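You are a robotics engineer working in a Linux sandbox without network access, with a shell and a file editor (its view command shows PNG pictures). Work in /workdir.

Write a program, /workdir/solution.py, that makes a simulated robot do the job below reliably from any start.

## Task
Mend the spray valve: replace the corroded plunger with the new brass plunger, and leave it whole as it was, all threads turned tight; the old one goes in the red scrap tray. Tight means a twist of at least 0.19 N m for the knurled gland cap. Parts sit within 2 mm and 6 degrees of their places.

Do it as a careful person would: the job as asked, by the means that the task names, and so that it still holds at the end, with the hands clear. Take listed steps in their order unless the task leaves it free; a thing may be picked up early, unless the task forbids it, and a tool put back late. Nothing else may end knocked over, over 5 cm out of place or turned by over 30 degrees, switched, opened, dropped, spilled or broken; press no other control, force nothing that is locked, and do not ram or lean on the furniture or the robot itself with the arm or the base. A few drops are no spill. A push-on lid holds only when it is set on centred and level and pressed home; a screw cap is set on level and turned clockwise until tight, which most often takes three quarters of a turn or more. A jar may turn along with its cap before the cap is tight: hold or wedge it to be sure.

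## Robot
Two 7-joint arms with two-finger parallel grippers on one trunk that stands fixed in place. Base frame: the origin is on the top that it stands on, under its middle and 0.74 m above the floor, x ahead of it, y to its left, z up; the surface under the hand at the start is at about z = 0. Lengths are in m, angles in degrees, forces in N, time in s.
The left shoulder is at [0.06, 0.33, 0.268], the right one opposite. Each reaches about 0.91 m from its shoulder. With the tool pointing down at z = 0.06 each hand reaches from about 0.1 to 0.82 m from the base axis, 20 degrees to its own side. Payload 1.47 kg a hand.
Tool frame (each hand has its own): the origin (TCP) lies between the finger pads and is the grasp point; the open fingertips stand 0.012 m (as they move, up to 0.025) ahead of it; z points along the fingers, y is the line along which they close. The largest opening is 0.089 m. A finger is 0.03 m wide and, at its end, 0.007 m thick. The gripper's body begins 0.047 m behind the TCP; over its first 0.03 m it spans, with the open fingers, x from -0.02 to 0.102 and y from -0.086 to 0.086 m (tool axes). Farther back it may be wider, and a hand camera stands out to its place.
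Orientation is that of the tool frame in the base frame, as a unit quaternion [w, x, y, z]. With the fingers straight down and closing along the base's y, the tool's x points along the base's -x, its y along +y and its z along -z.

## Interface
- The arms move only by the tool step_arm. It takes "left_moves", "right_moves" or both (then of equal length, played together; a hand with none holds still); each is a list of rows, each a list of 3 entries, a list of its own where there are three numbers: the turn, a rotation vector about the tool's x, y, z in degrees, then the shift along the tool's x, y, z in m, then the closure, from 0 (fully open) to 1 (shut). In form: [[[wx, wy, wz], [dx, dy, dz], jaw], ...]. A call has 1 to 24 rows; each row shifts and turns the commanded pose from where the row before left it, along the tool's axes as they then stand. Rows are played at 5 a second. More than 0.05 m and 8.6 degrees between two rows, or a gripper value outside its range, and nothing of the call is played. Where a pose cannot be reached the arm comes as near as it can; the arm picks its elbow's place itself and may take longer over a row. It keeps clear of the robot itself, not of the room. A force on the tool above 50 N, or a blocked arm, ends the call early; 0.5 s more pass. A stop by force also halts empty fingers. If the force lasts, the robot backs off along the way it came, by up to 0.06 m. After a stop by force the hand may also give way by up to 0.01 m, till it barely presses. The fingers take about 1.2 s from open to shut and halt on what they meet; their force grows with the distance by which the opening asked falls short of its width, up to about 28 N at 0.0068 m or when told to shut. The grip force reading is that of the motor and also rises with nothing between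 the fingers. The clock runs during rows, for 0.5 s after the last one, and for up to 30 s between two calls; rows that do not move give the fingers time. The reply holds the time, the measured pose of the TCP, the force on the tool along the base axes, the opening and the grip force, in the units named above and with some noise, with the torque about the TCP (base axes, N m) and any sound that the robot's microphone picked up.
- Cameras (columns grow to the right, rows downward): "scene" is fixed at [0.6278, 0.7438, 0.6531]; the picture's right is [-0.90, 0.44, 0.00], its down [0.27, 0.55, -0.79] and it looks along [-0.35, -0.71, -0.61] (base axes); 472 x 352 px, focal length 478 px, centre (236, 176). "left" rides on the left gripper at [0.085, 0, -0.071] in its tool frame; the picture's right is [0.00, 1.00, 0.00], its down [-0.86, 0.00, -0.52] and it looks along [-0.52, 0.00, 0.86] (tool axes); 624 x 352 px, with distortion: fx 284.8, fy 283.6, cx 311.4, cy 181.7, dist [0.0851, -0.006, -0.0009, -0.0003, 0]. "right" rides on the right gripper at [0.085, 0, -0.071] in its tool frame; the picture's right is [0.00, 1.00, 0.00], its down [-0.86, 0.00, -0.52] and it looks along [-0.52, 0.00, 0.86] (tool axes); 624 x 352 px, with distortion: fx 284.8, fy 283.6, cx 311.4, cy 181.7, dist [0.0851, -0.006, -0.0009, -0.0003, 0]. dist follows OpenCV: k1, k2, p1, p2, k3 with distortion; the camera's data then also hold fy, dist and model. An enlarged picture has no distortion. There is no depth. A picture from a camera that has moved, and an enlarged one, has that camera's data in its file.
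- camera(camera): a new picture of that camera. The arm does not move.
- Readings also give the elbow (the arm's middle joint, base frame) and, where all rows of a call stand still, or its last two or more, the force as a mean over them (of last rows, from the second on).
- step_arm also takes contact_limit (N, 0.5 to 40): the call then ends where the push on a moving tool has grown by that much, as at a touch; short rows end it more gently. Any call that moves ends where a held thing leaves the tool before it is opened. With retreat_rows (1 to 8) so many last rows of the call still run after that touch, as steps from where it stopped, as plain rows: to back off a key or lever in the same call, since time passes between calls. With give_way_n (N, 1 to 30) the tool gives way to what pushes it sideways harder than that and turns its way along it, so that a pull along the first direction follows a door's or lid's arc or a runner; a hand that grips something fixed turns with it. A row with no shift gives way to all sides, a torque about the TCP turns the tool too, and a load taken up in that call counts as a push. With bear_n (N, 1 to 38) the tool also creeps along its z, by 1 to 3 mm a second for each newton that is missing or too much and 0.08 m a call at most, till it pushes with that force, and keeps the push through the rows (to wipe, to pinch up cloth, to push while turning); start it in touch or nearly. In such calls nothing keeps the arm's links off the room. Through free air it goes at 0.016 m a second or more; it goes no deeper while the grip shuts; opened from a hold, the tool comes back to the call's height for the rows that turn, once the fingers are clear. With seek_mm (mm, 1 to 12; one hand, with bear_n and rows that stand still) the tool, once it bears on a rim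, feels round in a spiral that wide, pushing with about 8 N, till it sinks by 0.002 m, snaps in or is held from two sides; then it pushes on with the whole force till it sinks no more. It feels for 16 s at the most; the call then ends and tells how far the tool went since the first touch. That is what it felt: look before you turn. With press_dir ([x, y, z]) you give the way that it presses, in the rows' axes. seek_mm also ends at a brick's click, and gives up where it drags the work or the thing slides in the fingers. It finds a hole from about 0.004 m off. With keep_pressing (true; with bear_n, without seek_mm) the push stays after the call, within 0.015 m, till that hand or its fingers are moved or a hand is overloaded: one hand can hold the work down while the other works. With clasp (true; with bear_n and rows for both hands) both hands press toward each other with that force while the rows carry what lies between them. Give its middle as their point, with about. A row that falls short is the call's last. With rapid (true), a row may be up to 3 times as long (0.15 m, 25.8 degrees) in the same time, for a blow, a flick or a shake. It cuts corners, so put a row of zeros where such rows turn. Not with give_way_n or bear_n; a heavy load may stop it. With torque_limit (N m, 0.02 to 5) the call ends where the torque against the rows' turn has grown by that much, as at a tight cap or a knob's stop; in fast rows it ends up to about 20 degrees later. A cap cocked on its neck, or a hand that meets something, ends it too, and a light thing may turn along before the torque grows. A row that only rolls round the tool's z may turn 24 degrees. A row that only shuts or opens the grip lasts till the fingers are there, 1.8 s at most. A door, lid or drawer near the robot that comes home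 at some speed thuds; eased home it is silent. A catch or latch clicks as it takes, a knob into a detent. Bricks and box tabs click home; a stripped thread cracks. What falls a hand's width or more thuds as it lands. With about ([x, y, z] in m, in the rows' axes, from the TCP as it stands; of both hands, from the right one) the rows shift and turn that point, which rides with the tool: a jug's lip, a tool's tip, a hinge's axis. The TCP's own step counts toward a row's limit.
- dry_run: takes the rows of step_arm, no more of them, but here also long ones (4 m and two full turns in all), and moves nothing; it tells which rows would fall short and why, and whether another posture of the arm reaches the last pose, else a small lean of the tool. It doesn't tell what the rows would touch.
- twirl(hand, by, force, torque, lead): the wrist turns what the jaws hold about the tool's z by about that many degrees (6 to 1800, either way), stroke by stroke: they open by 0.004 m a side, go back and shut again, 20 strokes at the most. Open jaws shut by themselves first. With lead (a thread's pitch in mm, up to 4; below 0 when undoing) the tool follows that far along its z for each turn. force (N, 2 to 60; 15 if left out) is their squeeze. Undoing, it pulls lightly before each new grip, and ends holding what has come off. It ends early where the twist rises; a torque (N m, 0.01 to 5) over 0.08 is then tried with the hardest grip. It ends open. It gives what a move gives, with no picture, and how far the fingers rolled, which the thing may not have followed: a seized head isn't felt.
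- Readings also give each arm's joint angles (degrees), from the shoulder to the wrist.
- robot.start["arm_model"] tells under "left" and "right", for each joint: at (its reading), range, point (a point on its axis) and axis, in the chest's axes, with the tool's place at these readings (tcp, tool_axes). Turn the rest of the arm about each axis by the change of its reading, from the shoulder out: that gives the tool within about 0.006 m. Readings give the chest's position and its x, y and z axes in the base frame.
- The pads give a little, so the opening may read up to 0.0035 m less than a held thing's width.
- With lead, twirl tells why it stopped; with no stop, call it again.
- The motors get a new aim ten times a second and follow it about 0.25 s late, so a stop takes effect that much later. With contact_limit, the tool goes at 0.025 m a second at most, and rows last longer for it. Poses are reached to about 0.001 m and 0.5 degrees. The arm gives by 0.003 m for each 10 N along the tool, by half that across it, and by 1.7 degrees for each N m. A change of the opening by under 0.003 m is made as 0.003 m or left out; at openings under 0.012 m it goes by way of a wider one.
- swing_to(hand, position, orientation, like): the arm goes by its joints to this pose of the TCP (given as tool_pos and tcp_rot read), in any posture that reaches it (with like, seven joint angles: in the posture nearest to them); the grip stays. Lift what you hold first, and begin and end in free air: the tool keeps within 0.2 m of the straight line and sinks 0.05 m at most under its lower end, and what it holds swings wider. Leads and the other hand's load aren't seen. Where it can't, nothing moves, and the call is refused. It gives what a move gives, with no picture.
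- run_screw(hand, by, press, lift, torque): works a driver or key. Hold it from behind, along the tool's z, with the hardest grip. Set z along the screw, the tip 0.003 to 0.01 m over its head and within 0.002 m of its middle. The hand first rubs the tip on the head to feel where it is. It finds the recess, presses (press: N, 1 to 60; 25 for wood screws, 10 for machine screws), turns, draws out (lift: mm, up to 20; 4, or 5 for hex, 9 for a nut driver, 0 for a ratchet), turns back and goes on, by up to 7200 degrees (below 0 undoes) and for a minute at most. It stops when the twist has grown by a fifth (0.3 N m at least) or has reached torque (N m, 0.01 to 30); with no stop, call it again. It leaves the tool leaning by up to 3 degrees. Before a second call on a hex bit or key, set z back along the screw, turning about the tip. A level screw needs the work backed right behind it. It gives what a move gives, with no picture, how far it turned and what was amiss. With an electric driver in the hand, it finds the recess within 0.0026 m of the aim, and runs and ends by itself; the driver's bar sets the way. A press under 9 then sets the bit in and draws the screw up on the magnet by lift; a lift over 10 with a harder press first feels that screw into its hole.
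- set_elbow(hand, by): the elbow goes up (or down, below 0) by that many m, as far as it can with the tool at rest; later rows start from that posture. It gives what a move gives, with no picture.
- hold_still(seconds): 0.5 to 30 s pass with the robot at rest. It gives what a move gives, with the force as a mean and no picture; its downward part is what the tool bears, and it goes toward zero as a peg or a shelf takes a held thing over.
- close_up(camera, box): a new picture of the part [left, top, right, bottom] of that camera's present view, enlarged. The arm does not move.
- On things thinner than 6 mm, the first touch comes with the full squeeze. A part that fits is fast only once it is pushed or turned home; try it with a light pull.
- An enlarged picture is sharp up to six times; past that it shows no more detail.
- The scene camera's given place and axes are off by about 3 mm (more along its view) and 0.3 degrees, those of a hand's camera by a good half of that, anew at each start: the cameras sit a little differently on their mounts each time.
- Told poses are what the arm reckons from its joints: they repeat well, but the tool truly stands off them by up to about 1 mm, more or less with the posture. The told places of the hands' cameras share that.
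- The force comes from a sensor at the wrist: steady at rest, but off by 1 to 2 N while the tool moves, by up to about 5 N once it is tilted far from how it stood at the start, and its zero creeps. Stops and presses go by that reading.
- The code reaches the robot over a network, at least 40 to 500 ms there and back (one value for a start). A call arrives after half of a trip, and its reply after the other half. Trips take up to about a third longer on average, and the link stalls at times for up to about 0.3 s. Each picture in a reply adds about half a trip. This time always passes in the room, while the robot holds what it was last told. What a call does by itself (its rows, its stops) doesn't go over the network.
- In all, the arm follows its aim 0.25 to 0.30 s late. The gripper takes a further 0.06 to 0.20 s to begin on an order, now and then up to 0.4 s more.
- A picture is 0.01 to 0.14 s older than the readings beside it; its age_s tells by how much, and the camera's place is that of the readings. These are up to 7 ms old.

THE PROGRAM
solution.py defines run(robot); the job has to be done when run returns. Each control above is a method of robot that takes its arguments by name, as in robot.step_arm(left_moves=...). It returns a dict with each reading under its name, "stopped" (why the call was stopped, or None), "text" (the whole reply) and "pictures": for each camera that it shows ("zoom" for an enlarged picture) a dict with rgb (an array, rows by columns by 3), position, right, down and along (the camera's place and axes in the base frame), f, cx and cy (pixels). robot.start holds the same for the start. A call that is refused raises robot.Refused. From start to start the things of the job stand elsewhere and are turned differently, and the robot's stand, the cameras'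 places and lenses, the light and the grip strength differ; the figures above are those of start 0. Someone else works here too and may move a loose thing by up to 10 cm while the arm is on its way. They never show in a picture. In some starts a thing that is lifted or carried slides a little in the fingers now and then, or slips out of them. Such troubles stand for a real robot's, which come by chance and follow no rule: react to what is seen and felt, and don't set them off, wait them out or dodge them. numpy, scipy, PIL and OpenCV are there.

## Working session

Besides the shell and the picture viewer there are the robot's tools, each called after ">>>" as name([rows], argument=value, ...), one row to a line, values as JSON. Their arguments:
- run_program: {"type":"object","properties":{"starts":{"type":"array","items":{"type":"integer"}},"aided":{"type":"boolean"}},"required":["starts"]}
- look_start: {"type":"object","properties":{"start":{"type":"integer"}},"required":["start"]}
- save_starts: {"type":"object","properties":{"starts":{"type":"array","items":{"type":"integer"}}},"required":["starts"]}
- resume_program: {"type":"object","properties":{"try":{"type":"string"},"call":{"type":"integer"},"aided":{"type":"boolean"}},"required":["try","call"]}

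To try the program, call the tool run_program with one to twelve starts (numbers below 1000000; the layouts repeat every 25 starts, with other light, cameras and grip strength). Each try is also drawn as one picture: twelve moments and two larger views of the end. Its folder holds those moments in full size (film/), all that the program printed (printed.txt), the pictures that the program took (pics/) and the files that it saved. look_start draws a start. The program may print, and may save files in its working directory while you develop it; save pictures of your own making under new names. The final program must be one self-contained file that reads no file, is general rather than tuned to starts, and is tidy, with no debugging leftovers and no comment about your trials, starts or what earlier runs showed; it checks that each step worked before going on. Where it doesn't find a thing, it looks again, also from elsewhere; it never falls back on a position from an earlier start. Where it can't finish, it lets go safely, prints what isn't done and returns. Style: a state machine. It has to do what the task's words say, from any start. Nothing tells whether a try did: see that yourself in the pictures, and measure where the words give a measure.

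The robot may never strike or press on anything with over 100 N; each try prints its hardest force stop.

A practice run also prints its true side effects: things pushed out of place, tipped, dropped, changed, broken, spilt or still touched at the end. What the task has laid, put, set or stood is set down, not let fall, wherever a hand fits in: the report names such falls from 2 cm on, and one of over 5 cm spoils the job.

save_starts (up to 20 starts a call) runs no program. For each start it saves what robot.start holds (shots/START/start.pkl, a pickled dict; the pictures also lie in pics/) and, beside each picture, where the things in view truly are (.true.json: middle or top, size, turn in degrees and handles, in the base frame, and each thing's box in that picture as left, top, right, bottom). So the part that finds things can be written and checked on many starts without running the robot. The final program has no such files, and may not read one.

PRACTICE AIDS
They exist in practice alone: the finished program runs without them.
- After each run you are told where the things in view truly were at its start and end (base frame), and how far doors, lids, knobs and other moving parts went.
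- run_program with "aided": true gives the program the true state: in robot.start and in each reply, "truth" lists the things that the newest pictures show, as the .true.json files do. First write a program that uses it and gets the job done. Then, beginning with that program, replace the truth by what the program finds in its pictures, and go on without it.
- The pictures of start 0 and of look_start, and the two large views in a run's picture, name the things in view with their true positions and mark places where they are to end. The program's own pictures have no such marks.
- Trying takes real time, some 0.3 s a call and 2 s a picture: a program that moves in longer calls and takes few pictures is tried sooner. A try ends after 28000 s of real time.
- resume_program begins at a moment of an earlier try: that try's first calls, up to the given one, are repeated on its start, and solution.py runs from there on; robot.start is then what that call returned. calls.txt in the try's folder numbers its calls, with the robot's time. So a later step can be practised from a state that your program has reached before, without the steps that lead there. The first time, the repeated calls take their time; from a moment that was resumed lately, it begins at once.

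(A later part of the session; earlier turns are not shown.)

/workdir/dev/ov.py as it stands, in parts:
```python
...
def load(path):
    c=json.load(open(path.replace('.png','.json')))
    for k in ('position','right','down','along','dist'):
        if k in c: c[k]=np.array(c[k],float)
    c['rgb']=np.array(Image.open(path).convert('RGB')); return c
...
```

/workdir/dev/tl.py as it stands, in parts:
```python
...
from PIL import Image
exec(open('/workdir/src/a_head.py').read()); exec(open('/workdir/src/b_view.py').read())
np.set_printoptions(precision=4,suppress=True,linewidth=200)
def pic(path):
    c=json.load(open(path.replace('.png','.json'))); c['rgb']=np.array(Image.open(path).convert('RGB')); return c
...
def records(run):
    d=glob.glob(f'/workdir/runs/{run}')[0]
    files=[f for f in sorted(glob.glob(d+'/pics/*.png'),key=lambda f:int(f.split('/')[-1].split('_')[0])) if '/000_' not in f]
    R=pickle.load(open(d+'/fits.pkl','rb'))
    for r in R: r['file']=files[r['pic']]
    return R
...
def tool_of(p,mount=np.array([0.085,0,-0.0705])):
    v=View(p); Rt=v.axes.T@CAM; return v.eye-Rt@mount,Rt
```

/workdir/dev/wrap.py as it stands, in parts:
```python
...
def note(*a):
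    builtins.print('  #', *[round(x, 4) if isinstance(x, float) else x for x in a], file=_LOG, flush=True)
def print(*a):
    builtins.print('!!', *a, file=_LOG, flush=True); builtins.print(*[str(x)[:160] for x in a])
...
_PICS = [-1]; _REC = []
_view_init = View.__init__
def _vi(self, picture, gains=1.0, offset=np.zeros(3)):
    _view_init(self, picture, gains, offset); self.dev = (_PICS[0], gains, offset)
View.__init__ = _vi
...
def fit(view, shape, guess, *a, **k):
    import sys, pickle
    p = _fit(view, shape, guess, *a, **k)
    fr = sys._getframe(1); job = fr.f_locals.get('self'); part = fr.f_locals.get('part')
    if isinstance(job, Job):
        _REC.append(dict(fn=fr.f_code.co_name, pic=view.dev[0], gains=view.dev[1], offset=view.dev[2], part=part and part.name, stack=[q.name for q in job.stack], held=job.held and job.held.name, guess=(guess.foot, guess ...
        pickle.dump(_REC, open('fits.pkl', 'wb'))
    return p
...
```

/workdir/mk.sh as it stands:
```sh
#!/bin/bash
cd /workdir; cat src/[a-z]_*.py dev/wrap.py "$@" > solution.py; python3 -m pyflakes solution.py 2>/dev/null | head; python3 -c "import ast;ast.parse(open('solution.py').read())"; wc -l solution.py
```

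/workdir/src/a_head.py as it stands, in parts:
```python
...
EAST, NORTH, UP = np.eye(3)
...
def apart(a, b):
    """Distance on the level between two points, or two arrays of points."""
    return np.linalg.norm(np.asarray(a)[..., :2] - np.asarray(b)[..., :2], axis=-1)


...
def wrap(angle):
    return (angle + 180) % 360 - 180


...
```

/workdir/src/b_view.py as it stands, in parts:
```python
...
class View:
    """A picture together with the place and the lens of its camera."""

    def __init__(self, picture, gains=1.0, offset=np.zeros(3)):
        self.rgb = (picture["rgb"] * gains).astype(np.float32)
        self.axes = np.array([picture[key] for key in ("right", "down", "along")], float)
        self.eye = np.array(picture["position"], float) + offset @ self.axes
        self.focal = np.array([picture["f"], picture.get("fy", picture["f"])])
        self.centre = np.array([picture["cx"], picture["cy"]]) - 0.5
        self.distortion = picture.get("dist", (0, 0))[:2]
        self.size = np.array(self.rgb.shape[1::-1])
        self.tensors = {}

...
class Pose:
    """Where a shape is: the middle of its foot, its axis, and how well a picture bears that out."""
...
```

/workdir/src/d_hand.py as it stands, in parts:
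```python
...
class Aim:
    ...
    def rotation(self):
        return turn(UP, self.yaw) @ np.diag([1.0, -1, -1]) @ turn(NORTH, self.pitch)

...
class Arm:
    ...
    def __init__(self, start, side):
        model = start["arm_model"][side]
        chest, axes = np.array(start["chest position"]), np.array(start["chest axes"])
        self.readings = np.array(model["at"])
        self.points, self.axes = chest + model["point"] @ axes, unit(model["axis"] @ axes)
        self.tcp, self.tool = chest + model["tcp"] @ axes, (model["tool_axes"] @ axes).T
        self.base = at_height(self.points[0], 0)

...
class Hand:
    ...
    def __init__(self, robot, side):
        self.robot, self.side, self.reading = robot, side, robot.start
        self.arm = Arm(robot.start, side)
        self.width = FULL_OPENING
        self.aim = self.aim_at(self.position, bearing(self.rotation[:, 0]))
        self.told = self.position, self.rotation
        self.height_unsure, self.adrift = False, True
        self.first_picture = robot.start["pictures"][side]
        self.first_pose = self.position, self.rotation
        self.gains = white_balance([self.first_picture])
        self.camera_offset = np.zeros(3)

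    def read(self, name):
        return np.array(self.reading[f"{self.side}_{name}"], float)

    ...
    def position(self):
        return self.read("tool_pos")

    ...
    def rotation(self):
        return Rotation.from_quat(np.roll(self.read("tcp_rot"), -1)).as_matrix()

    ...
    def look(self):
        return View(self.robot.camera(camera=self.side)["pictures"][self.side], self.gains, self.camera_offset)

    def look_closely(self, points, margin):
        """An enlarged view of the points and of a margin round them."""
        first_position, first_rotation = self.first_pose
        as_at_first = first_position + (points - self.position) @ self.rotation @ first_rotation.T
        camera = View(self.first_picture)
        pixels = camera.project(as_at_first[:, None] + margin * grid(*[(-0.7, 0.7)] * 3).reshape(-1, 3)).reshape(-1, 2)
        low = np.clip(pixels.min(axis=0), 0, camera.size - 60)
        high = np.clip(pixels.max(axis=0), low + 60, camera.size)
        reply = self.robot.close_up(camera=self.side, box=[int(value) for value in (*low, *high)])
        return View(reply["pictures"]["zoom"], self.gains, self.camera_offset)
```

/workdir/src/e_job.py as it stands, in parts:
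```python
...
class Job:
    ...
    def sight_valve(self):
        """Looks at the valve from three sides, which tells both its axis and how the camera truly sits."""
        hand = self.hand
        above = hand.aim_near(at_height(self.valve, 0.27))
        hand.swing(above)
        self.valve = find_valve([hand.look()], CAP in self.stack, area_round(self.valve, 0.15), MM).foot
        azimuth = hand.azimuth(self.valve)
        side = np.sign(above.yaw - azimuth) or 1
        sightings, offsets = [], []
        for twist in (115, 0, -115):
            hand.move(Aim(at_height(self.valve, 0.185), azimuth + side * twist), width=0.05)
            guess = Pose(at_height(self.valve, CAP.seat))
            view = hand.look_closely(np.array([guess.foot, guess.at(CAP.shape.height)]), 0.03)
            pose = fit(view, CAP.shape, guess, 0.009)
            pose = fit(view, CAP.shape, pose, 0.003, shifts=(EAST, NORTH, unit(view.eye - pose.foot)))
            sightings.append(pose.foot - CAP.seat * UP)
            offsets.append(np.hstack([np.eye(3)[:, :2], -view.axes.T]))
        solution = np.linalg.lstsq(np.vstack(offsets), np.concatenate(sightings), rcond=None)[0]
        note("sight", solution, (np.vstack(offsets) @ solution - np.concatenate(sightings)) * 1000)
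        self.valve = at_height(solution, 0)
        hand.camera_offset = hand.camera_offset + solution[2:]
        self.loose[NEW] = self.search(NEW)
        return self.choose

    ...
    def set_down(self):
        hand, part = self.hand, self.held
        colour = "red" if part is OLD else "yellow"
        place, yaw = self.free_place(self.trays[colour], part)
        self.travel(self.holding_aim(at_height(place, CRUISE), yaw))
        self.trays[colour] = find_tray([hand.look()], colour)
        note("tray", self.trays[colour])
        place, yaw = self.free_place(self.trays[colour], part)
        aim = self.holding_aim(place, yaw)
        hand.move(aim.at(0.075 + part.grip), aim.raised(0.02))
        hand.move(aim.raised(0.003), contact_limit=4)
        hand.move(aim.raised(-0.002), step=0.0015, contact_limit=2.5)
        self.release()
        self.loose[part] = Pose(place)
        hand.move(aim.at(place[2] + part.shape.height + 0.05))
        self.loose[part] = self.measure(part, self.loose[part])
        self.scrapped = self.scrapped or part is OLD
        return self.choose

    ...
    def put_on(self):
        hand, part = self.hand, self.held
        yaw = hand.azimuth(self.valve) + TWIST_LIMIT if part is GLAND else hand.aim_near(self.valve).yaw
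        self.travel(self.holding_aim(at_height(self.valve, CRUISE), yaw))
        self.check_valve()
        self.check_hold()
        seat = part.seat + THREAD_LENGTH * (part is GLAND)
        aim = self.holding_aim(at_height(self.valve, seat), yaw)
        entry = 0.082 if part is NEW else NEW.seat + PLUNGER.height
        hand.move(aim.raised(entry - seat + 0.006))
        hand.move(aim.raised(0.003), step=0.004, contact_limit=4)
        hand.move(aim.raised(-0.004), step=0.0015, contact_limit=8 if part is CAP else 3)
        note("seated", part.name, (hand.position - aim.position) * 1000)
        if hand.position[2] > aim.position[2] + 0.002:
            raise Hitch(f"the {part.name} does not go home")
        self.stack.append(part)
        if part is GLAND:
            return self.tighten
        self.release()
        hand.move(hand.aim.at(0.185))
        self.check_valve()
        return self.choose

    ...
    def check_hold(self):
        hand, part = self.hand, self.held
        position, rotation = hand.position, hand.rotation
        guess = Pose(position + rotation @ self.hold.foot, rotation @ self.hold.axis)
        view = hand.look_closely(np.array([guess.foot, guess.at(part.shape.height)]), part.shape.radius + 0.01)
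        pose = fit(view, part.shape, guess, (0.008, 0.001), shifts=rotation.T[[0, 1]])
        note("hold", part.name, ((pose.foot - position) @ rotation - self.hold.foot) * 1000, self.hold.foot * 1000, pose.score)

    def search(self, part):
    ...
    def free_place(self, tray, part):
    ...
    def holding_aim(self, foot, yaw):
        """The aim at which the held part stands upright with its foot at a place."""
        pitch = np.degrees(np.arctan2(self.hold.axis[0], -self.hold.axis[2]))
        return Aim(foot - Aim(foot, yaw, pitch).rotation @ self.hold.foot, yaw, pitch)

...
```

View /tmp/a.png

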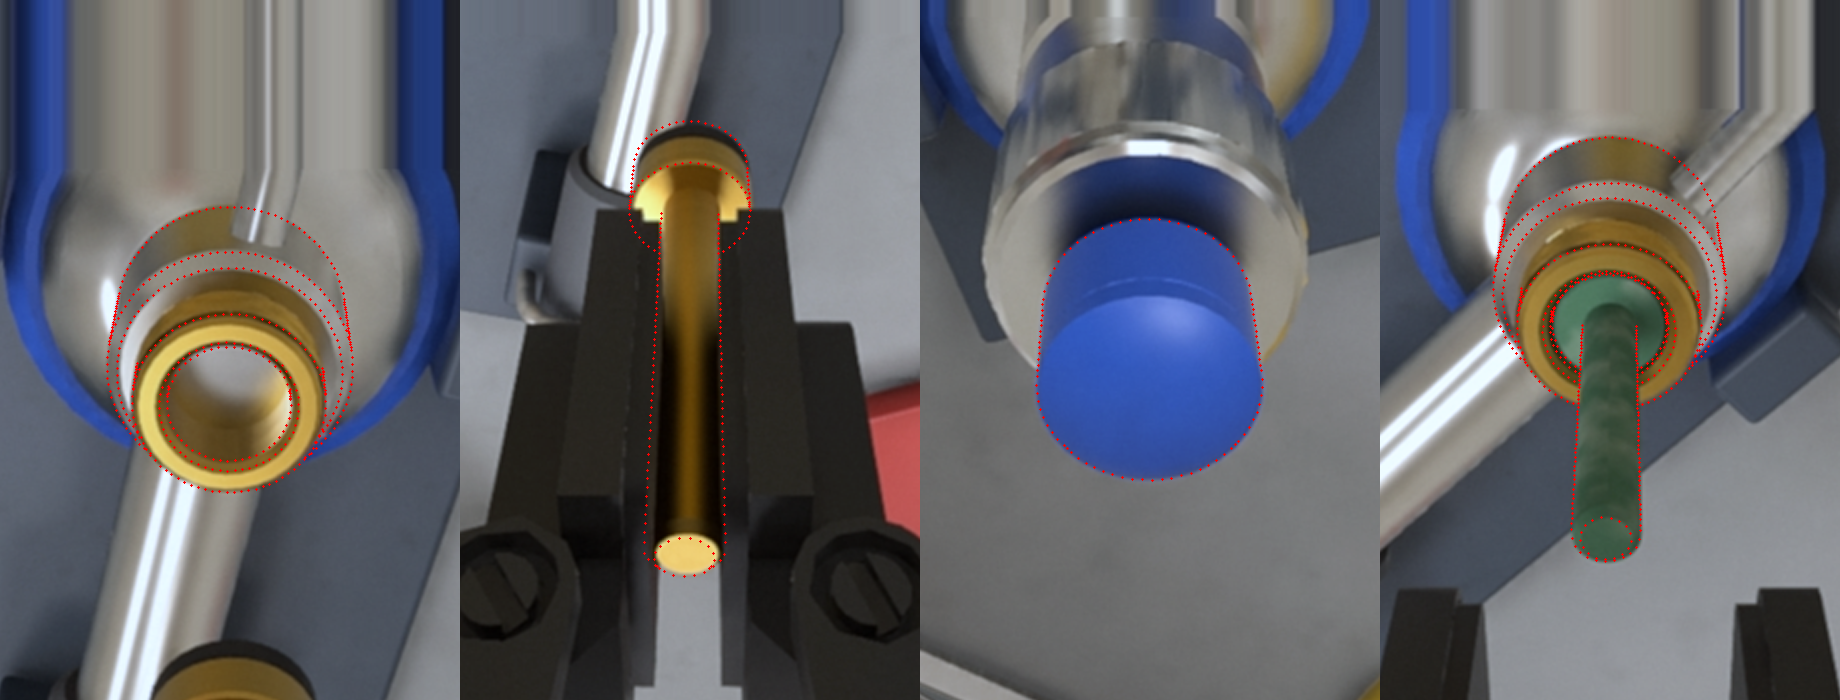

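```bash
cd /workdir && cat > dev/t7.py <<'E'
exec(open('/workdir/dev/tl.py').read())
for s in (4,14,21,12,15,2):
    R=records(f'014_start{s}'); D={'valve':[],'tray':[],'red':[]}
    for r in R:
        p=pic(r['file']); t,Rt=tool_of(p,np.array([0.085,0,-0.0705])); d=(t-r['tool'][0])*1000
        k='valve' if apart(t,r['valve'])<0.02 else 'red' if r['part']=='corroded plunger' else 'tray'
        D[k].append(np.r_[d,d@Rt])
    print(s,*['%s %s sd %s'%(k,np.mean(v,0)[:3].round(2),np.std(v,0)[:3].round(2)) for k,v in D.items()])
    tr=R[0]['truth']['blue push cap'][0]; print('    valve est-true',((R[-1]['valve']-tr)[:2]*1000).round(1))
for s in range(0,25,4):
    st=pickle.load(open(f'/workdir/shots/{s}/start.pkl','rb'))
    print(s,[((tool_of(st['pictures'][h])[0]-st[h+'_tool_pos'])*1000).round(1) for h in ('left','right')])
E
python3 dev/t7.py
```

```text
4 valve [ 0.37  0.38 -0.2 ] sd [0.21 0.23 0.36] tray [ 0.39  0.32 -0.22] sd [0.15 0.18 0.21] red [0.71 0.32 0.  ] sd [0. 0. 0.]
    valve est-true [ 0.1 -0.4]
14 valve [ 0.9   0.53 -0.57] sd [0.29 0.23 0.27] tray [ 0.59  0.23 -0.26] sd [0.37 0.24 0.32] red [ 0.75  0.44 -0.96] sd [0. 0. 0.]
    valve est-true [0.8 0.7]
21 valve [-0.51 -0.99 -0.73] sd [0.18 0.21 0.25] tray [-0.49 -1.19 -0.86] sd [0.2  0.25 0.16] red [-0.55 -1.04 -0.86] sd [0. 0. 0.]
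    valve est-true [-1.2 -1.7]
12 valve [-0.57 -0.28 -0.21] sd [0.19 0.15 0.29] tray [-0.62 -0.16 -0.46] sd [0.13 0.12 0.17] red [-1.21 -0.38 -0.27] sd [0. 0. 0.]
    valve est-true [-0.6 -0.3]
15 valve [ 1.2  -0.12 -0.63] sd [0.23 0.17 0.21] tray [ 1.44 -0.98 -0.74] sd [0.18 0.43 0.09] red [ 1.33 -0.41 -0.69] sd [0. 0. 0.]
    valve est-true [1.5 0.1]
2 valve [ 0.8   0.25 -0.45] sd [0.27 0.26 0.24] tray [ 0.76  0.24 -0.49] sd [0.17 0.19 0.25] red [ 1.15  0.66 -0.86] sd [0. 0. 0.]
    valve est-true [0.8 0.6]
0 [array([-0.8,  0.4, -0.3]), array([-0.5, -0.5, -0.1])]
4 [array([ 0.6, -0.7, -0.5]), array([ 0.5,  0.2, -0.6])]
8 [array([-0.3,  1.1, -0.7]), array([-0.7,  0.2, -0. ])]
12 [array([-1.2,  0.6, -0.4]), array([-0.6, -0.3, -0.4])]
16 [array([-0.6, -0.8, -0.6]), array([-0. , -0.4, -0.3])]
20 [array([-0.9,  0.7, -0.7]), array([-0.6, -0.1, -0.1])]
24 [array([-1.4, -0.2, -0.7]), array([-0.1, -0.7, -0.2])]
```

```bash
cd /workdir && cat > dev/t7.py <<'E'
exec(open('/workdir/dev/tl.py').read())
for s in (4,14,21,12,15,2):
    R=records(f'014_start{s}'); D=[]
    for r in R:
        p=pic(r['file']); t,Rt=tool_of(p); w=Rotation.from_matrix(Rt@r['tool'][1].T).as_rotvec(degrees=True)
        D.append(np.r_[w,w@Rt,Rt[:2,2]*57.3])
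    print(s,np.mean(D,0).round(3),np.std(D,0).round(3))
E
python3 dev/t7.py
python3 - <<'E'
import re,numpy as np
# slides: TCP z minus held part's centre z through each carry; unexplained moves of other things
for s in (4,14,21,12,15,2):
    L=open(f'/workdir/runs/014_start{s}/log.txt').read().split('\n'); held=None; z=None; out=[]; seq=[]
    for l in L:
        m=re.match(r'\d+ (step_|swing) . .*? t[\d./]+ \[([-\d.]+), ([-\d.]+), ([-\d.]+)\]',l)
        if m: p=np.array([float(x) for x in m.groups()[1:]])
        if l.startswith('  # grip'): held=re.match(r'  # grip (.*?) 0\.',l).group(1); seq=[]; out.append((held[:9],seq))
        m=re.match(r'      T (.*) \[(.*)\] (\S+) (\S+)',l)
        if m:
            c=np.array(eval(m.group(2)))
            if m.group(1)==held and np.linalg.norm((c-p)[:2])<0.01: seq.append('%.0f'%((p-c)[2]*1000)+('t'+m.group(3) if float(m.group(3))>1 else ''))
            elif 'tray' in m.group(1) or 'head' in m.group(1) or 'torch' in m.group(1) or 'tape' in m.group(1): seq.append('<%s %s>'%(m.group(1)[:6],c[:2]))
    print(s,' | '.join(h+' '+' '.join(k for i,k in enumerate(q) if i==0 or k!=q[i-1]) for h,q in out))
E
```

```text
4 [ 0.05   0.116  0.038 -0.001  0.125 -0.038 -0.165  0.093] [0.073 0.062 0.041 0.076 0.061 0.041 0.134 0.12 ]
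14 [-0.037 -0.037 -0.005  0.022  0.063  0.005  0.028  0.013] [0.069 0.081 0.047 0.067 0.072 0.047 0.112 0.135]
21 [ 0.039 -0.039 -0.018 -0.018  0.035  0.018  0.006 -0.107] [0.076 0.077 0.103 0.071 0.091 0.103 0.103 0.179]
12 [ 0.097  0.092 -0.017 -0.023  0.117  0.017 -0.083  0.172] [0.049 0.059 0.059 0.069 0.067 0.059 0.1   0.102]
15 [-0.044  0.033 -0.025 -0.008  0.104  0.025  0.006  0.041] [0.12  0.047 0.077 0.056 0.076 0.077 0.093 0.105]
2 [ 0.004  0.038  0.009  0.029  0.071 -0.009 -0.109 -0.03 ] [0.086 0.057 0.059 0.064 0.047 0.059 0.129 0.141]
4 blue push 19 18 19 | knurled g 24 25 24 | gland bus 22 23 22 23 22 | return sp 21 20 21 | corroded  23 22 23 22 23 | new brass 23 22 23 22 | return sp 20 21 20 21 | gland bus 23 | knurled g 24 23 25 24 | blue push 18 19 18
14 blue push 19 18 19 | knurled g 24 <clampe [0.184 0.111]> 24t2 24t3 23t4 24t4 24t3 25 | gland bus 23 <torch [0.792 0.184]> 23 22 | return sp 21 20 21 20 21 | corroded  23 22 23 22 23 | new brass 22 23 22 | return sp 22 21 | gland bus 23 22 | knurled g 25 <clampe [0.184 0.11 ]> 25 <clampe [0.184 0.111]> 26 25 | blue push 19 18 19
21 blue push 18 19 18 | knurled g 24 24t2 23t2 24t2 23t2 24t2 24 | gland bus 23 24 22 | return sp 20 21 20 | corroded  23 24 23 24 23 | new brass 24 23 | return sp 21 | gland bus 22 23 22 | knurled g 24 25 24 25 24 | blue push 19 20 18 19
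12 blue push 19 18 19 | knurled g 26 24 25 24 25 | gland bus 24 23 | return sp 21 20 | corroded  23 24 23 22 23 | new brass 23 26 25
15 blue push 18 19 18 | knurled g 24 23 24 23 24 | gland bus 23 22 23 | return sp 20 21 20 | corroded  23 <insula [ 0.57 -0.22]> 23 | new brass 23 22
2 blue push 18 19 20 19 | knurled g 25 24 25 24 25 24 25 24 | gland bus 23 22 23 | return sp 21 20 21 | corroded  22 23 <insula [ 0.248 -0.346]> 23 | new brass 22 23 22 | return sp 21 22 | gland bus 23 24 23 | knurled g 24 23 | blue push 18 19 18
```

```bash
cd /workdir && python3 - <<'E'
s=open('src/b_view.py').read()
s=s.replace('''    def __init__(self, picture, gains=1.0, offset=np.zeros(3)):
        self.rgb = (picture["rgb"] * gains).astype(np.float32)
        self.axes = np.array([picture[key] for key in ("right", "down", "along")], float)
        self.eye = np.array(picture["position"], float) + offset @ self.axes
''','''    def __init__(self, picture, gains=1.0, tcp=None, mount=None):
        """A hand's camera is placed by the TCP and by its mount, which is its way from there in its own axes."""
        self.rgb = (picture["rgb"] * gains).astype(np.float32)
        self.axes = np.array([picture[key] for key in ("right", "down", "along")], float)
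        self.eye = np.array(picture["position"], float) if tcp is None else tcp + mount @ self.axes
''')
open('src/b_view.py','w').write(s)
s=open('src/d_hand.py').read()
s=s.replace('''        self.camera_offset = np.zeros(3)
''','''        camera = View(self.first_picture)
        self.mount = camera.axes @ (camera.eye - self.position)
''')
s=s.replace("self.gains, self.camera_offset)","self.gains, self.position, self.mount)")
open('src/d_hand.py','w').write(s)
s=open('src/e_job.py').read()
s=s.replace("hand.camera_offset = hand.camera_offset + solution[2:]","hand.mount = hand.mount + solution[2:]")
s=s.replace('''        pose = fit(view, part.shape, guess, (0.008, 0.001), shifts=rotation.T[[0, 1]])
        note("hold", part.name, ((pose.foot - position) @ rotation - self.hold.foot) * 1000, self.hold.foot * 1000, pose.score)''','''        pose = fit(view, part.shape, guess, (0.012, 0.001), shifts=rotation.T[[2, 1]])
        slide = (pose.foot - guess.foot) @ rotation
        note("hold", part.name, slide * 1000, self.hold.foot * 1000, pose.score)
        if slide[2] > 0.0015:
            self.hold = Pose(self.hold.foot + slide[2] * UP, self.hold.axis)''')
s=s.replace("aim.position[2] + 0.002:","aim.position[2] + 0.003:")
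s=s.replace('''        place, yaw = self.free_place(self.trays[colour], part)
        aim = self.holding_aim(place, yaw)
''','''        place, yaw = self.free_place(self.trays[colour], part)
        self.check_hold()
        aim = self.holding_aim(place, yaw)
''')
open('src/e_job.py','w').write(s)
s=open('dev/wrap.py').read()
s=s.replace('''def _vi(self, picture, gains=1.0, offset=np.zeros(3)):
    _view_init(self, picture, gains, offset); self.dev = (_PICS[0], gains, offset)''','''def _vi(self, picture, gains=1.0, tcp=None, mount=None):
    _view_init(self, picture, gains, tcp, mount); self.dev = (_PICS[0], gains, mount)''').replace("offset=view.dev[2]","mount=view.dev[2]")
open('dev/wrap.py','w').write(s)
E
cat > sumr.py <<'E'
import re,sys,glob,numpy as np
# per run: hitches, slides (TCP z minus held part's centre z), things that moved
for d in sorted(glob.glob(f'/workdir/runs/{sys.argv[1]}*'),key=lambda d:int(d.split('start')[1])):
    L=open(d+'/log.txt').read().split('\n'); held=None; out=[]; seq=[]; first={}; ev=[]; state=''; p=np.zeros(3); n=0
    for l in L:
        m=re.match(r'(\d+) (step_|swing|hold_|twirl) . .*? t[\d./]+ \[([-\d.]+), ([-\d.]+), ([-\d.]+)\]',l)
        if m: p=np.array([float(x) for x in m.groups()[2:]]); n=m.group(1)
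        if l.startswith('=='): state=l[3:]
        if l.startswith('!!') or 'Traceback' in l or 'REFUSED' in l: ev.append(f'@{n} '+l[:130])
        if m and 'STOP' in l and not re.search('changed by as|torque grew',l): ev.append(f'@{n} '+l[l.index('STOP'):][:110])
        if l.startswith('  # grip'): held=re.match(r'  # grip (.*?) 0\.',l).group(1); seq=[]; out.append((held,seq))
        m=re.match(r'      T (.*) \[(.*)\] (\S+) (\S+)',l)
        if m:
            c=np.array(eval(m.group(2))); k=m.group(1)
            if k==held and np.linalg.norm((c-p)[:2])<0.012 and abs((p-c)[2]-.023)<0.02: seq.append(((p-c)[2]*1000,float(m.group(3))))
            elif k in first and k!=held and np.linalg.norm(c-first[k])>0.004 and not re.search('plunger|spring|bush|cap',k): ev.append(f'@{n} [{state}] {k} moved {first[k]}->{c}')
            elif k in first and k!=held and np.linalg.norm(c-first[k])>0.008: ev.append(f'@{n} [{state}] {k} moved {first[k]}->{c} tilt {m.group(3)}')
            first[k]=c
    for h,q in out:
        if len(q)>1:
            q=np.array(q)
            if np.ptp(q[:,0])>2.2 or q[:,1].max()>2: ev.append('slide %s %s tilt %s'%(h,' '.join('%.0f'%x for x in q[:,0]),q[:,1].max()))
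    print(d.split('/')[-1],'calls',n,'OK' if any(l.startswith('== withdraw') for l in L) else 'UNFINISHED'); [print('     ',e) for e in ev]
E
./mk.sh
```

```text
1010 solution.py
```

>>> run_program(starts=[3,5,6,7,8,9,10,11,13,16,17,18], aided=true)

```text
start 3: the program ran to its end; ended at 352 s after 223 calls; force stops 0; side effects: none; picture: runs/015_start3/film.png
truly, at the start (base frame, m): clamped spray head middle [0.329, 0.121, 0.041], turned -175.0 degrees; new brass plunger middle [0.476, 0.306, 0.035], turned -140.0 degrees; blue push cap middle [0.379, 0.125, 0.129], turned -175.0 degrees; knurled gland cap middle [0.379, 0.125, 0.094], turned -175.0 degrees; valve scrap top [0.17, -0.028, 0.004], turned -135.0 degrees; spray valve leaflet middle [0.592, 0.032, 0.133], turned -135.0 degrees; yellow parts tray middle [0.465, 0.381, 0.007], turned -140.0 degrees
truly, at the end (base frame, m): clamped spray head middle [0.329, 0.121, 0.041], turned -175.0 degrees; blue push cap middle [0.379, 0.125, 0.129], turned -103.0 degrees; knurled gland cap middle [0.379, 0.125, 0.094], turned -5.0 degrees; corroded plunger middle [0.177, -0.037, 0.035], turned -179.0 degrees; valve scrap top [0.17, -0.028, 0.004], turned -135.0 degrees; spray valve leaflet middle [0.592, 0.032, 0.133], turned -135.0 degrees; red scrap tray middle [0.17, -0.028, 0.007], turned -135.0 degrees; yellow parts tray middle [0.465, 0.381, 0.007], turned -140.0 degrees

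start 5: the program ran to its end; ended at 344 s after 228 calls; force stops 0; side effects: none; picture: runs/015_start5/film.png
truly, at the start (base frame, m): clamped spray head middle [0.348, 0.105, 0.041], turned -106.0 degrees; new brass plunger middle [0.515, 0.231, 0.035], turned -133.0 degrees; blue push cap middle [0.362, 0.153, 0.129], turned -106.0 degrees; knurled gland cap middle [0.362, 0.153, 0.094], turned -106.0 degrees; valve scrap top [0.17, -0.028, 0.004], turned -135.0 degrees; spray valve leaflet middle [0.55, -0.009, 0.133], turned -136.0 degrees; yellow parts tray middle [0.495, 0.304, 0.007], turned -133.0 degrees; red scrap tray middle [0.17, -0.028, 0.007], turned -135.0 degrees
truly, at the end (base frame, m): clamped spray head middle [0.348, 0.105, 0.041], turned -106.0 degrees; blue push cap middle [0.362, 0.153, 0.129], turned -15.0 degrees; knurled gland cap middle [0.362, 0.153, 0.094], turned 2.0 degrees; corroded plunger middle [0.17, -0.028, 0.035], turned -109.0 degrees; valve scrap top [0.17, -0.028, 0.004], turned -135.0 degrees; spray valve leaflet middle [0.55, -0.009, 0.133], turned -136.0 degrees; yellow parts tray middle [0.495, 0.304, 0.007], turned -133.0 degrees; red scrap tray middle [0.17, -0.028, 0.007], turned -135.0 degrees

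start 6: the program ran to its end; ended at 377 s after 227 calls; force stops 0; side effects: none; picture: runs/015_start6/film.png
truly, at the start (base frame, m): clamped spray head middle [0.332, 0.115, 0.041], turned -124.0 degrees; new brass plunger middle [0.52, 0.307, 0.035], turned -115.0 degrees; blue push cap middle [0.361, 0.157, 0.129], turned -124.0 degrees; knurled gland cap middle [0.361, 0.157, 0.094], turned -124.0 degrees; valve scrap top [0.17, -0.028, 0.004], turned -135.0 degrees; spray valve leaflet middle [0.53, -0.004, 0.133], turned -138.0 degrees; yellow parts tray middle [0.477, 0.37, 0.007], turned -115.0 degrees; red scrap tray middle [0.17, -0.028, 0.007], turned -135.0 degrees
truly, at the end (base frame, m): clamped spray head middle [0.332, 0.115, 0.041], turned -124.0 degrees; blue push cap middle [0.361, 0.156, 0.129], turned -146.0 degrees; knurled gland cap middle [0.361, 0.157, 0.094], turned -105.0 degrees; corroded plunger middle [0.177, -0.037, 0.035], turned -136.0 degrees; valve scrap top [0.17, -0.029, 0.004], turned -135.0 degrees; spray valve leaflet middle [0.53, -0.004, 0.133], turned -138.0 degrees; yellow parts tray middle [0.477, 0.37, 0.007], turned -115.0 degrees; red scrap tray middle [0.17, -0.029, 0.007], turned -135.0 degrees

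start 7: the program ran to its end; ended at 337 s after 223 calls; force stops 0; side effects: none; picture: runs/015_start7/film.png
truly, at the start (base frame, m): clamped spray head middle [0.414, -0.17, 0.041], turned -93.0 degrees; new brass plunger middle [0.44, 0.089, 0.035], turned -84.0 degrees; blue push cap middle [0.416, -0.12, 0.129], turned -93.0 degrees; knurled gland cap middle [0.416, -0.12, 0.094], turned -93.0 degrees; valve scrap top [0.34, -0.4, 0.004], turned -90.0 degrees; red scrap tray middle [0.34, -0.4, 0.007], turned -90.0 degrees; spray valve leaflet middle [0.609, -0.15, 0.133], turned -90.0 degrees; yellow parts tray middle [0.371, 0.121, 0.007], turned -84.0 degrees; insulating tape middle [0.62, -0.57, 0.01], turned -90.0 degrees
truly, at the end (base frame, m): clamped spray head middle [0.414, -0.17, 0.041], turned -93.0 degrees; new brass plunger middle [0.417, -0.12, 0.101], turned -83.0 degrees; blue push cap middle [0.417, -0.12, 0.129], turned -50.0 degrees; knurled gland cap middle [0.417, -0.12, 0.094], turned 61.0 degrees; corroded plunger middle [0.351, -0.401, 0.035], turned -141.0 degrees; valve scrap top [0.34, -0.4, 0.004], turned -90.0 degrees; spray valve leaflet middle [0.609, -0.15, 0.133], turned -90.0 degrees; yellow parts tray middle [0.371, 0.121, 0.007], turned -84.0 degrees; red scrap tray middle [0.34, -0.4, 0.007], turned -90.0 degrees

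start 8: the program ran to its end; ended at 219 s after 133 calls; force stops 0; side effects: valve plunger is still touched; picture: runs/015_start8/film.png
truly, at the start (base frame, m): clamped spray head middle [0.302, 0.154, 0.041], turned -144.0 degrees; new brass plunger middle [0.487, 0.303, 0.035], turned -130.0 degrees; blue push cap middle [0.343, 0.183, 0.129], turned -144.0 degrees; knurled gland cap middle [0.343, 0.183, 0.094], turned -144.0 degrees; valve scrap top [0.17, -0.028, 0.004], turned -135.0 degrees; spray valve leaflet middle [0.57, 0.039, 0.133], turned -127.0 degrees; yellow parts tray middle [0.462, 0.376, 0.007], turned -130.0 degrees; red scrap tray middle [0.17, -0.028, 0.007], turned -135.0 degrees
truly, at the end (base frame, m): clamped spray head middle [0.302, 0.154, 0.041], turned -144.0 degrees; new brass plunger middle [0.342, 0.182, 0.11], turned -130.0 degrees; corroded plunger middle [0.177, -0.037, 0.035], turned -147.0 degrees; valve scrap top [0.17, -0.028, 0.004], turned -135.0 degrees; yellow parts tray middle [0.462, 0.376, 0.007], turned -130.0 degrees; spray valve leaflet middle [0.57, 0.039, 0.133], turned -127.0 degrees; red scrap tray middle [0.17, -0.028, 0.007], turned -135.0 degrees
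put_on: the new brass plunger does not go home

start 9: the program ran to its end; ended at 211 s after 133 calls; force stops 0; side effects: valve plunger is still touched; picture: runs/015_start9/film.png
truly, at the start (base frame, m): clamped spray head middle [0.311, 0.134, 0.041], turned -121.0 degrees; new brass plunger middle [0.516, 0.304, 0.035], turned -119.0 degrees; blue push cap middle [0.336, 0.177, 0.129], turned -121.0 degrees; knurled gland cap middle [0.336, 0.177, 0.094], turned -121.0 degrees; valve scrap top [0.17, -0.028, 0.004], turned -135.0 degrees; spray valve leaflet middle [0.558, 0.067, 0.133], turned -130.0 degrees; yellow parts tray middle [0.478, 0.371, 0.007], turned -119.0 degrees
truly, at the end (base frame, m): clamped spray head middle [0.311, 0.134, 0.041], turned -121.0 degrees; new brass plunger middle [0.337, 0.176, 0.111], turned -119.0 degrees; return spring middle [0.451, 0.383, 0.015], turned -151.0 degrees; knurled gland cap middle [0.396, 0.343, 0.026], turned -23.0 degrees; corroded plunger middle [0.177, -0.035, 0.035], turned -131.0 degrees; valve scrap top [0.17, -0.028, 0.004], turned -135.0 degrees; spray valve leaflet middle [0.558, 0.067, 0.133], turned -130.0 degrees; yellow parts tray middle [0.478, 0.371, 0.007], turned -119.0 degrees; red scrap tray middle [0.17, -0.028, 0.007], turned -135.0 degrees
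put_on: the new brass plunger does not go home

start 10: the program ran to its end; ended at 264 s after 134 calls; force stops 0; side effects: valve plunger is still touched; picture: runs/015_start10/film.png
truly, at the start (base frame, m): clamped spray head middle [0.353, 0.105, 0.041], turned -128.0 degrees; new brass plunger middle [0.509, 0.289, 0.035], turned -138.0 degrees; blue push cap middle [0.383, 0.145, 0.129], turned -128.0 degrees; knurled gland cap middle [0.383, 0.145, 0.094], turned -128.0 degrees; valve scrap top [0.17, -0.028, 0.004], turned -135.0 degrees; spray valve leaflet middle [0.589, 0.055, 0.133], turned -130.0 degrees; yellow parts tray middle [0.496, 0.364, 0.007], turned -138.0 degrees; red scrap tray middle [0.17, -0.028, 0.007], turned -135.0 degrees
truly, at the end (base frame, m): clamped spray head middle [0.353, 0.105, 0.041], turned -128.0 degrees; new brass plunger middle [0.382, 0.144, 0.111], turned -139.0 degrees; return spring middle [0.474, 0.384, 0.015], turned 171.0 degrees; knurled gland cap middle [0.418, 0.361, 0.026], turned -55.0 degrees; corroded plunger middle [0.176, -0.034, 0.035], turned -127.0 degrees; valve scrap top [0.17, -0.028, 0.004], turned -135.0 degrees; spray valve leaflet middle [0.589, 0.055, 0.133], turned -130.0 degrees; yellow parts tray middle [0.496, 0.364, 0.007], turned -138.0 degrees; red scrap tray middle [0.17, -0.028, 0.007], turned -135.0 degrees
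put_on: the new brass plunger does not go home

start 11: the program ran to its end; ended at 381 s after 229 calls; force stops 0; side effects: none; picture: runs/015_start11/film.png
truly, at the start (base frame, m): clamped spray head middle [0.289, -0.24, 0.041], turned -91.0 degrees; new brass plunger middle [0.249, -0.011, 0.035], turned -115.0 degrees; blue push cap middle [0.29, -0.19, 0.129], turned -91.0 degrees; knurled gland cap middle [0.29, -0.19, 0.094], turned -91.0 degrees; valve scrap top [0.29, -0.45, 0.004], turned -90.0 degrees; spray valve leaflet middle [0.525, -0.189, 0.133], turned -93.0 degrees; red scrap tray middle [0.29, -0.45, 0.007], turned -90.0 degrees; yellow parts tray middle [0.207, 0.053, 0.007], turned -115.0 degrees; insulating tape middle [0.57, -0.62, 0.01], turned -90.0 degrees; torch middle [0.58, 0.24, 0.022], turned -70.0 degrees
truly, at the end (base frame, m): clamped spray head middle [0.289, -0.24, 0.041], turned -91.0 degrees; new brass plunger middle [0.29, -0.19, 0.101], turned -115.0 degrees; blue push cap middle [0.29, -0.19, 0.129], turned -81.0 degrees; knurled gland cap middle [0.29, -0.19, 0.094], turned -47.0 degrees; corroded plunger middle [0.3, -0.45, 0.035], turned -92.0 degrees; valve scrap top [0.29, -0.45, 0.004], turned -90.0 degrees; spray valve leaflet middle [0.525, -0.189, 0.133], turned -93.0 degrees; yellow parts tray middle [0.207, 0.053, 0.007], turned -115.0 degrees; red scrap tray middle [0.29, -0.45, 0.007], turned -90.0 degrees

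start 13: the program ran to its end; ended at 338 s after 230 calls; force stops 0; side effects: none; picture: runs/015_start13/film.png
truly, at the start (base frame, m): clamped spray head middle [0.325, 0.104, 0.041], turned 161.0 degrees; new brass plunger middle [0.501, 0.27, 0.035], turned -131.0 degrees; blue push cap middle [0.373, 0.088, 0.129], turned 161.0 degrees; knurled gland cap middle [0.373, 0.088, 0.094], turned 161.0 degrees; valve scrap top [0.17, -0.028, 0.004], turned -135.0 degrees; spray valve leaflet middle [0.542, -0.021, 0.133], turned -135.0 degrees; red scrap tray middle [0.17, -0.028, 0.007], turned -135.0 degrees; yellow parts tray middle [0.478, 0.343, 0.007], turned -131.0 degrees
truly, at the end (base frame, m): clamped spray head middle [0.326, 0.104, 0.041], turned 161.0 degrees; blue push cap middle [0.373, 0.087, 0.129], turned 137.0 degrees; knurled gland cap middle [0.373, 0.088, 0.094], turned -179.0 degrees; corroded plunger middle [0.178, -0.034, 0.035], turned 162.0 degrees; valve scrap top [0.17, -0.028, 0.004], turned -135.0 degrees; spray valve leaflet middle [0.542, -0.021, 0.133], turned -135.0 degrees; red scrap tray middle [0.17, -0.028, 0.007], turned -135.0 degrees; yellow parts tray middle [0.478, 0.343, 0.007], turned -131.0 degrees

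start 16: the program ran to its end; ended at 323 s after 210 calls; force stops 1, the hardest at 68 N; side effects: valve plunger is still touched; valve gland is still touched; picture: runs/015_start16/film.png
truly, at the start (base frame, m): clamped spray head middle [0.321, -0.181, 0.041], turned -59.0 degrees; new brass plunger middle [0.436, 0.096, 0.035], turned -81.0 degrees; blue push cap middle [0.295, -0.139, 0.129], turned -59.0 degrees; knurled gland cap middle [0.295, -0.139, 0.094], turned -59.0 degrees; valve scrap top [0.34, -0.4, 0.004], turned -90.0 degrees; spray valve leaflet middle [0.609, -0.15, 0.133], turned -90.0 degrees; red scrap tray middle [0.34, -0.4, 0.007], turned -90.0 degrees; yellow parts tray middle [0.366, 0.125, 0.007], turned -81.0 degrees
truly, at the end (base frame, m): clamped spray head middle [0.321, -0.181, 0.041], turned -59.0 degrees; new brass plunger middle [0.295, -0.138, 0.101], turned -79.0 degrees; gland bush middle [0.295, -0.138, 0.107], turned -55.0 degrees; blue push cap middle [0.288, 0.163, 0.013], turned -20.0 degrees; knurled gland cap middle [0.295, -0.138, 0.094], turned 95.0 degrees; corroded plunger middle [0.351, -0.399, 0.035], turned -61.0 degrees; valve scrap top [0.34, -0.4, 0.004], turned -90.0 degrees; yellow parts tray middle [0.366, 0.125, 0.007], turned -81.0 degrees; red scrap tray middle [0.34, -0.4, 0.007], turned -90.0 degrees; spray valve leaflet middle [0.609, -0.15, 0.133], turned -90.0 degrees
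pick_up: stopped (right hand): the force on the tool passed its limit at 68 N (the readings are from after the stop); the commanded pose is now the measured one

start 17: the program ran to its end; ended at 238 s after 134 calls; force stops 0; side effects: valve plunger is still touched; picture: runs/015_start17/film.png
truly, at the start (base frame, m): clamped spray head middle [0.361, -0.194, 0.041], turned -147.0 degrees; new brass plunger middle [0.435, 0.041, 0.035], turned -84.0 degrees; blue push cap middle [0.403, -0.166, 0.129], turned -147.0 degrees; knurled gland cap middle [0.403, -0.166, 0.094], turned -147.0 degrees; valve scrap top [0.34, -0.4, 0.004], turned -90.0 degrees; yellow parts tray middle [0.366, 0.074, 0.007], turned -84.0 degrees; red scrap tray middle [0.34, -0.4, 0.007], turned -90.0 degrees; spray valve leaflet middle [0.609, -0.15, 0.133], turned -90.0 degrees
truly, at the end (base frame, m): clamped spray head middle [0.361, -0.194, 0.041], turned -147.0 degrees; new brass plunger middle [0.404, -0.167, 0.111], turned -84.0 degrees; return spring middle [0.338, 0.079, 0.015], turned 154.0 degrees; gland bush middle [0.384, 0.116, 0.009], turned -144.0 degrees; blue push cap middle [0.292, 0.117, 0.013], turned -106.0 degrees; knurled gland cap middle [0.325, 0.011, 0.026], turned -56.0 degrees; corroded plunger middle [0.351, -0.401, 0.035], turned -146.0 degrees; valve scrap top [0.34, -0.4, 0.004], turned -90.0 degrees; spray valve leaflet middle [0.609, -0.15, 0.133], turned -90.0 degrees; red scrap tray middle [0.34, -0.4, 0.007], turned -90.0 degrees; yellow parts tray middle [0.366, 0.074, 0.007], turned -84.0 degrees
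put_on: the new brass plunger does not go home

start 18: the program ran to its end; ended at 359 s after 227 calls; force stops 0; side effects: none; picture: runs/015_start18/film.png
truly, at the start (base frame, m): clamped spray head middle [0.369, 0.089, 0.041], turned -134.0 degrees; new brass plunger middle [0.518, 0.302, 0.035], turned -118.0 degrees; blue push cap middle [0.403, 0.125, 0.129], turned -134.0 degrees; knurled gland cap middle [0.403, 0.125, 0.094], turned -134.0 degrees; valve scrap top [0.17, -0.028, 0.004], turned -135.0 degrees; yellow parts tray middle [0.479, 0.368, 0.007], turned -118.0 degrees; spray valve leaflet middle [0.566, 0.025, 0.133], turned -137.0 degrees
truly, at the end (base frame, m): clamped spray head middle [0.369, 0.089, 0.041], turned -134.0 degrees; blue push cap middle [0.404, 0.125, 0.129], turned -122.0 degrees; knurled gland cap middle [0.403, 0.125, 0.094], turned 5.0 degrees; corroded plunger middle [0.177, -0.035, 0.035], turned -135.0 degrees; valve scrap top [0.17, -0.028, 0.004], turned -135.0 degrees; spray valve leaflet middle [0.566, 0.025, 0.133], turned -137.0 degrees; yellow parts tray middle [0.479, 0.368, 0.007], turned -118.0 degrees; red scrap tray middle [0.17, -0.028, 0.007], turned -135.0 degrees
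```

```bash
cd /workdir; python3 sumr.py 015
```

```text
015_start3 calls 222 OK
      slide gland bush 22 23 22 22 22 22 19 20 19 20 tilt 0.0
015_start5 calls 227 OK
015_start6 calls 226 OK
      slide gland bush 22 23 22 21 20 21 20 tilt 0.0
      slide new brass plunger 23 25 25 26 tilt 0.0
015_start7 calls 222 OK
      slide gland bush 23 20 20 21 20 tilt 0.0
015_start8 calls 133 UNFINISHED
      @133 !! put_on: the new brass plunger does not go home
015_start9 calls 133 UNFINISHED
      @133 !! put_on: the new brass plunger does not go home
015_start10 calls 134 UNFINISHED
      @134 !! put_on: the new brass plunger does not go home
      slide knurled gland cap 26 26 26 26 26 24 24 24 25 24 24 24 24 24 tilt 1.0
015_start11 calls 228 OK
      slide knurled gland cap 23 23 24 24 23 24 23 24 24 24 24 24 24 tilt 4.0
015_start13 calls 229 OK
015_start16 calls 210 UNFINISHED
      @210 STOP stops so far: 1, the hardest at 68 N stopped (right hand): the force on the tool passed its limit at 68 N
      @210 !! pick_up: stopped (right hand): the force on the tool passed its limit at 68 N (the readings are from after the stop); the comma
015_start17 calls 134 UNFINISHED
      @134 !! put_on: the new brass plunger does not go home
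015_start18 calls 226 OK
```

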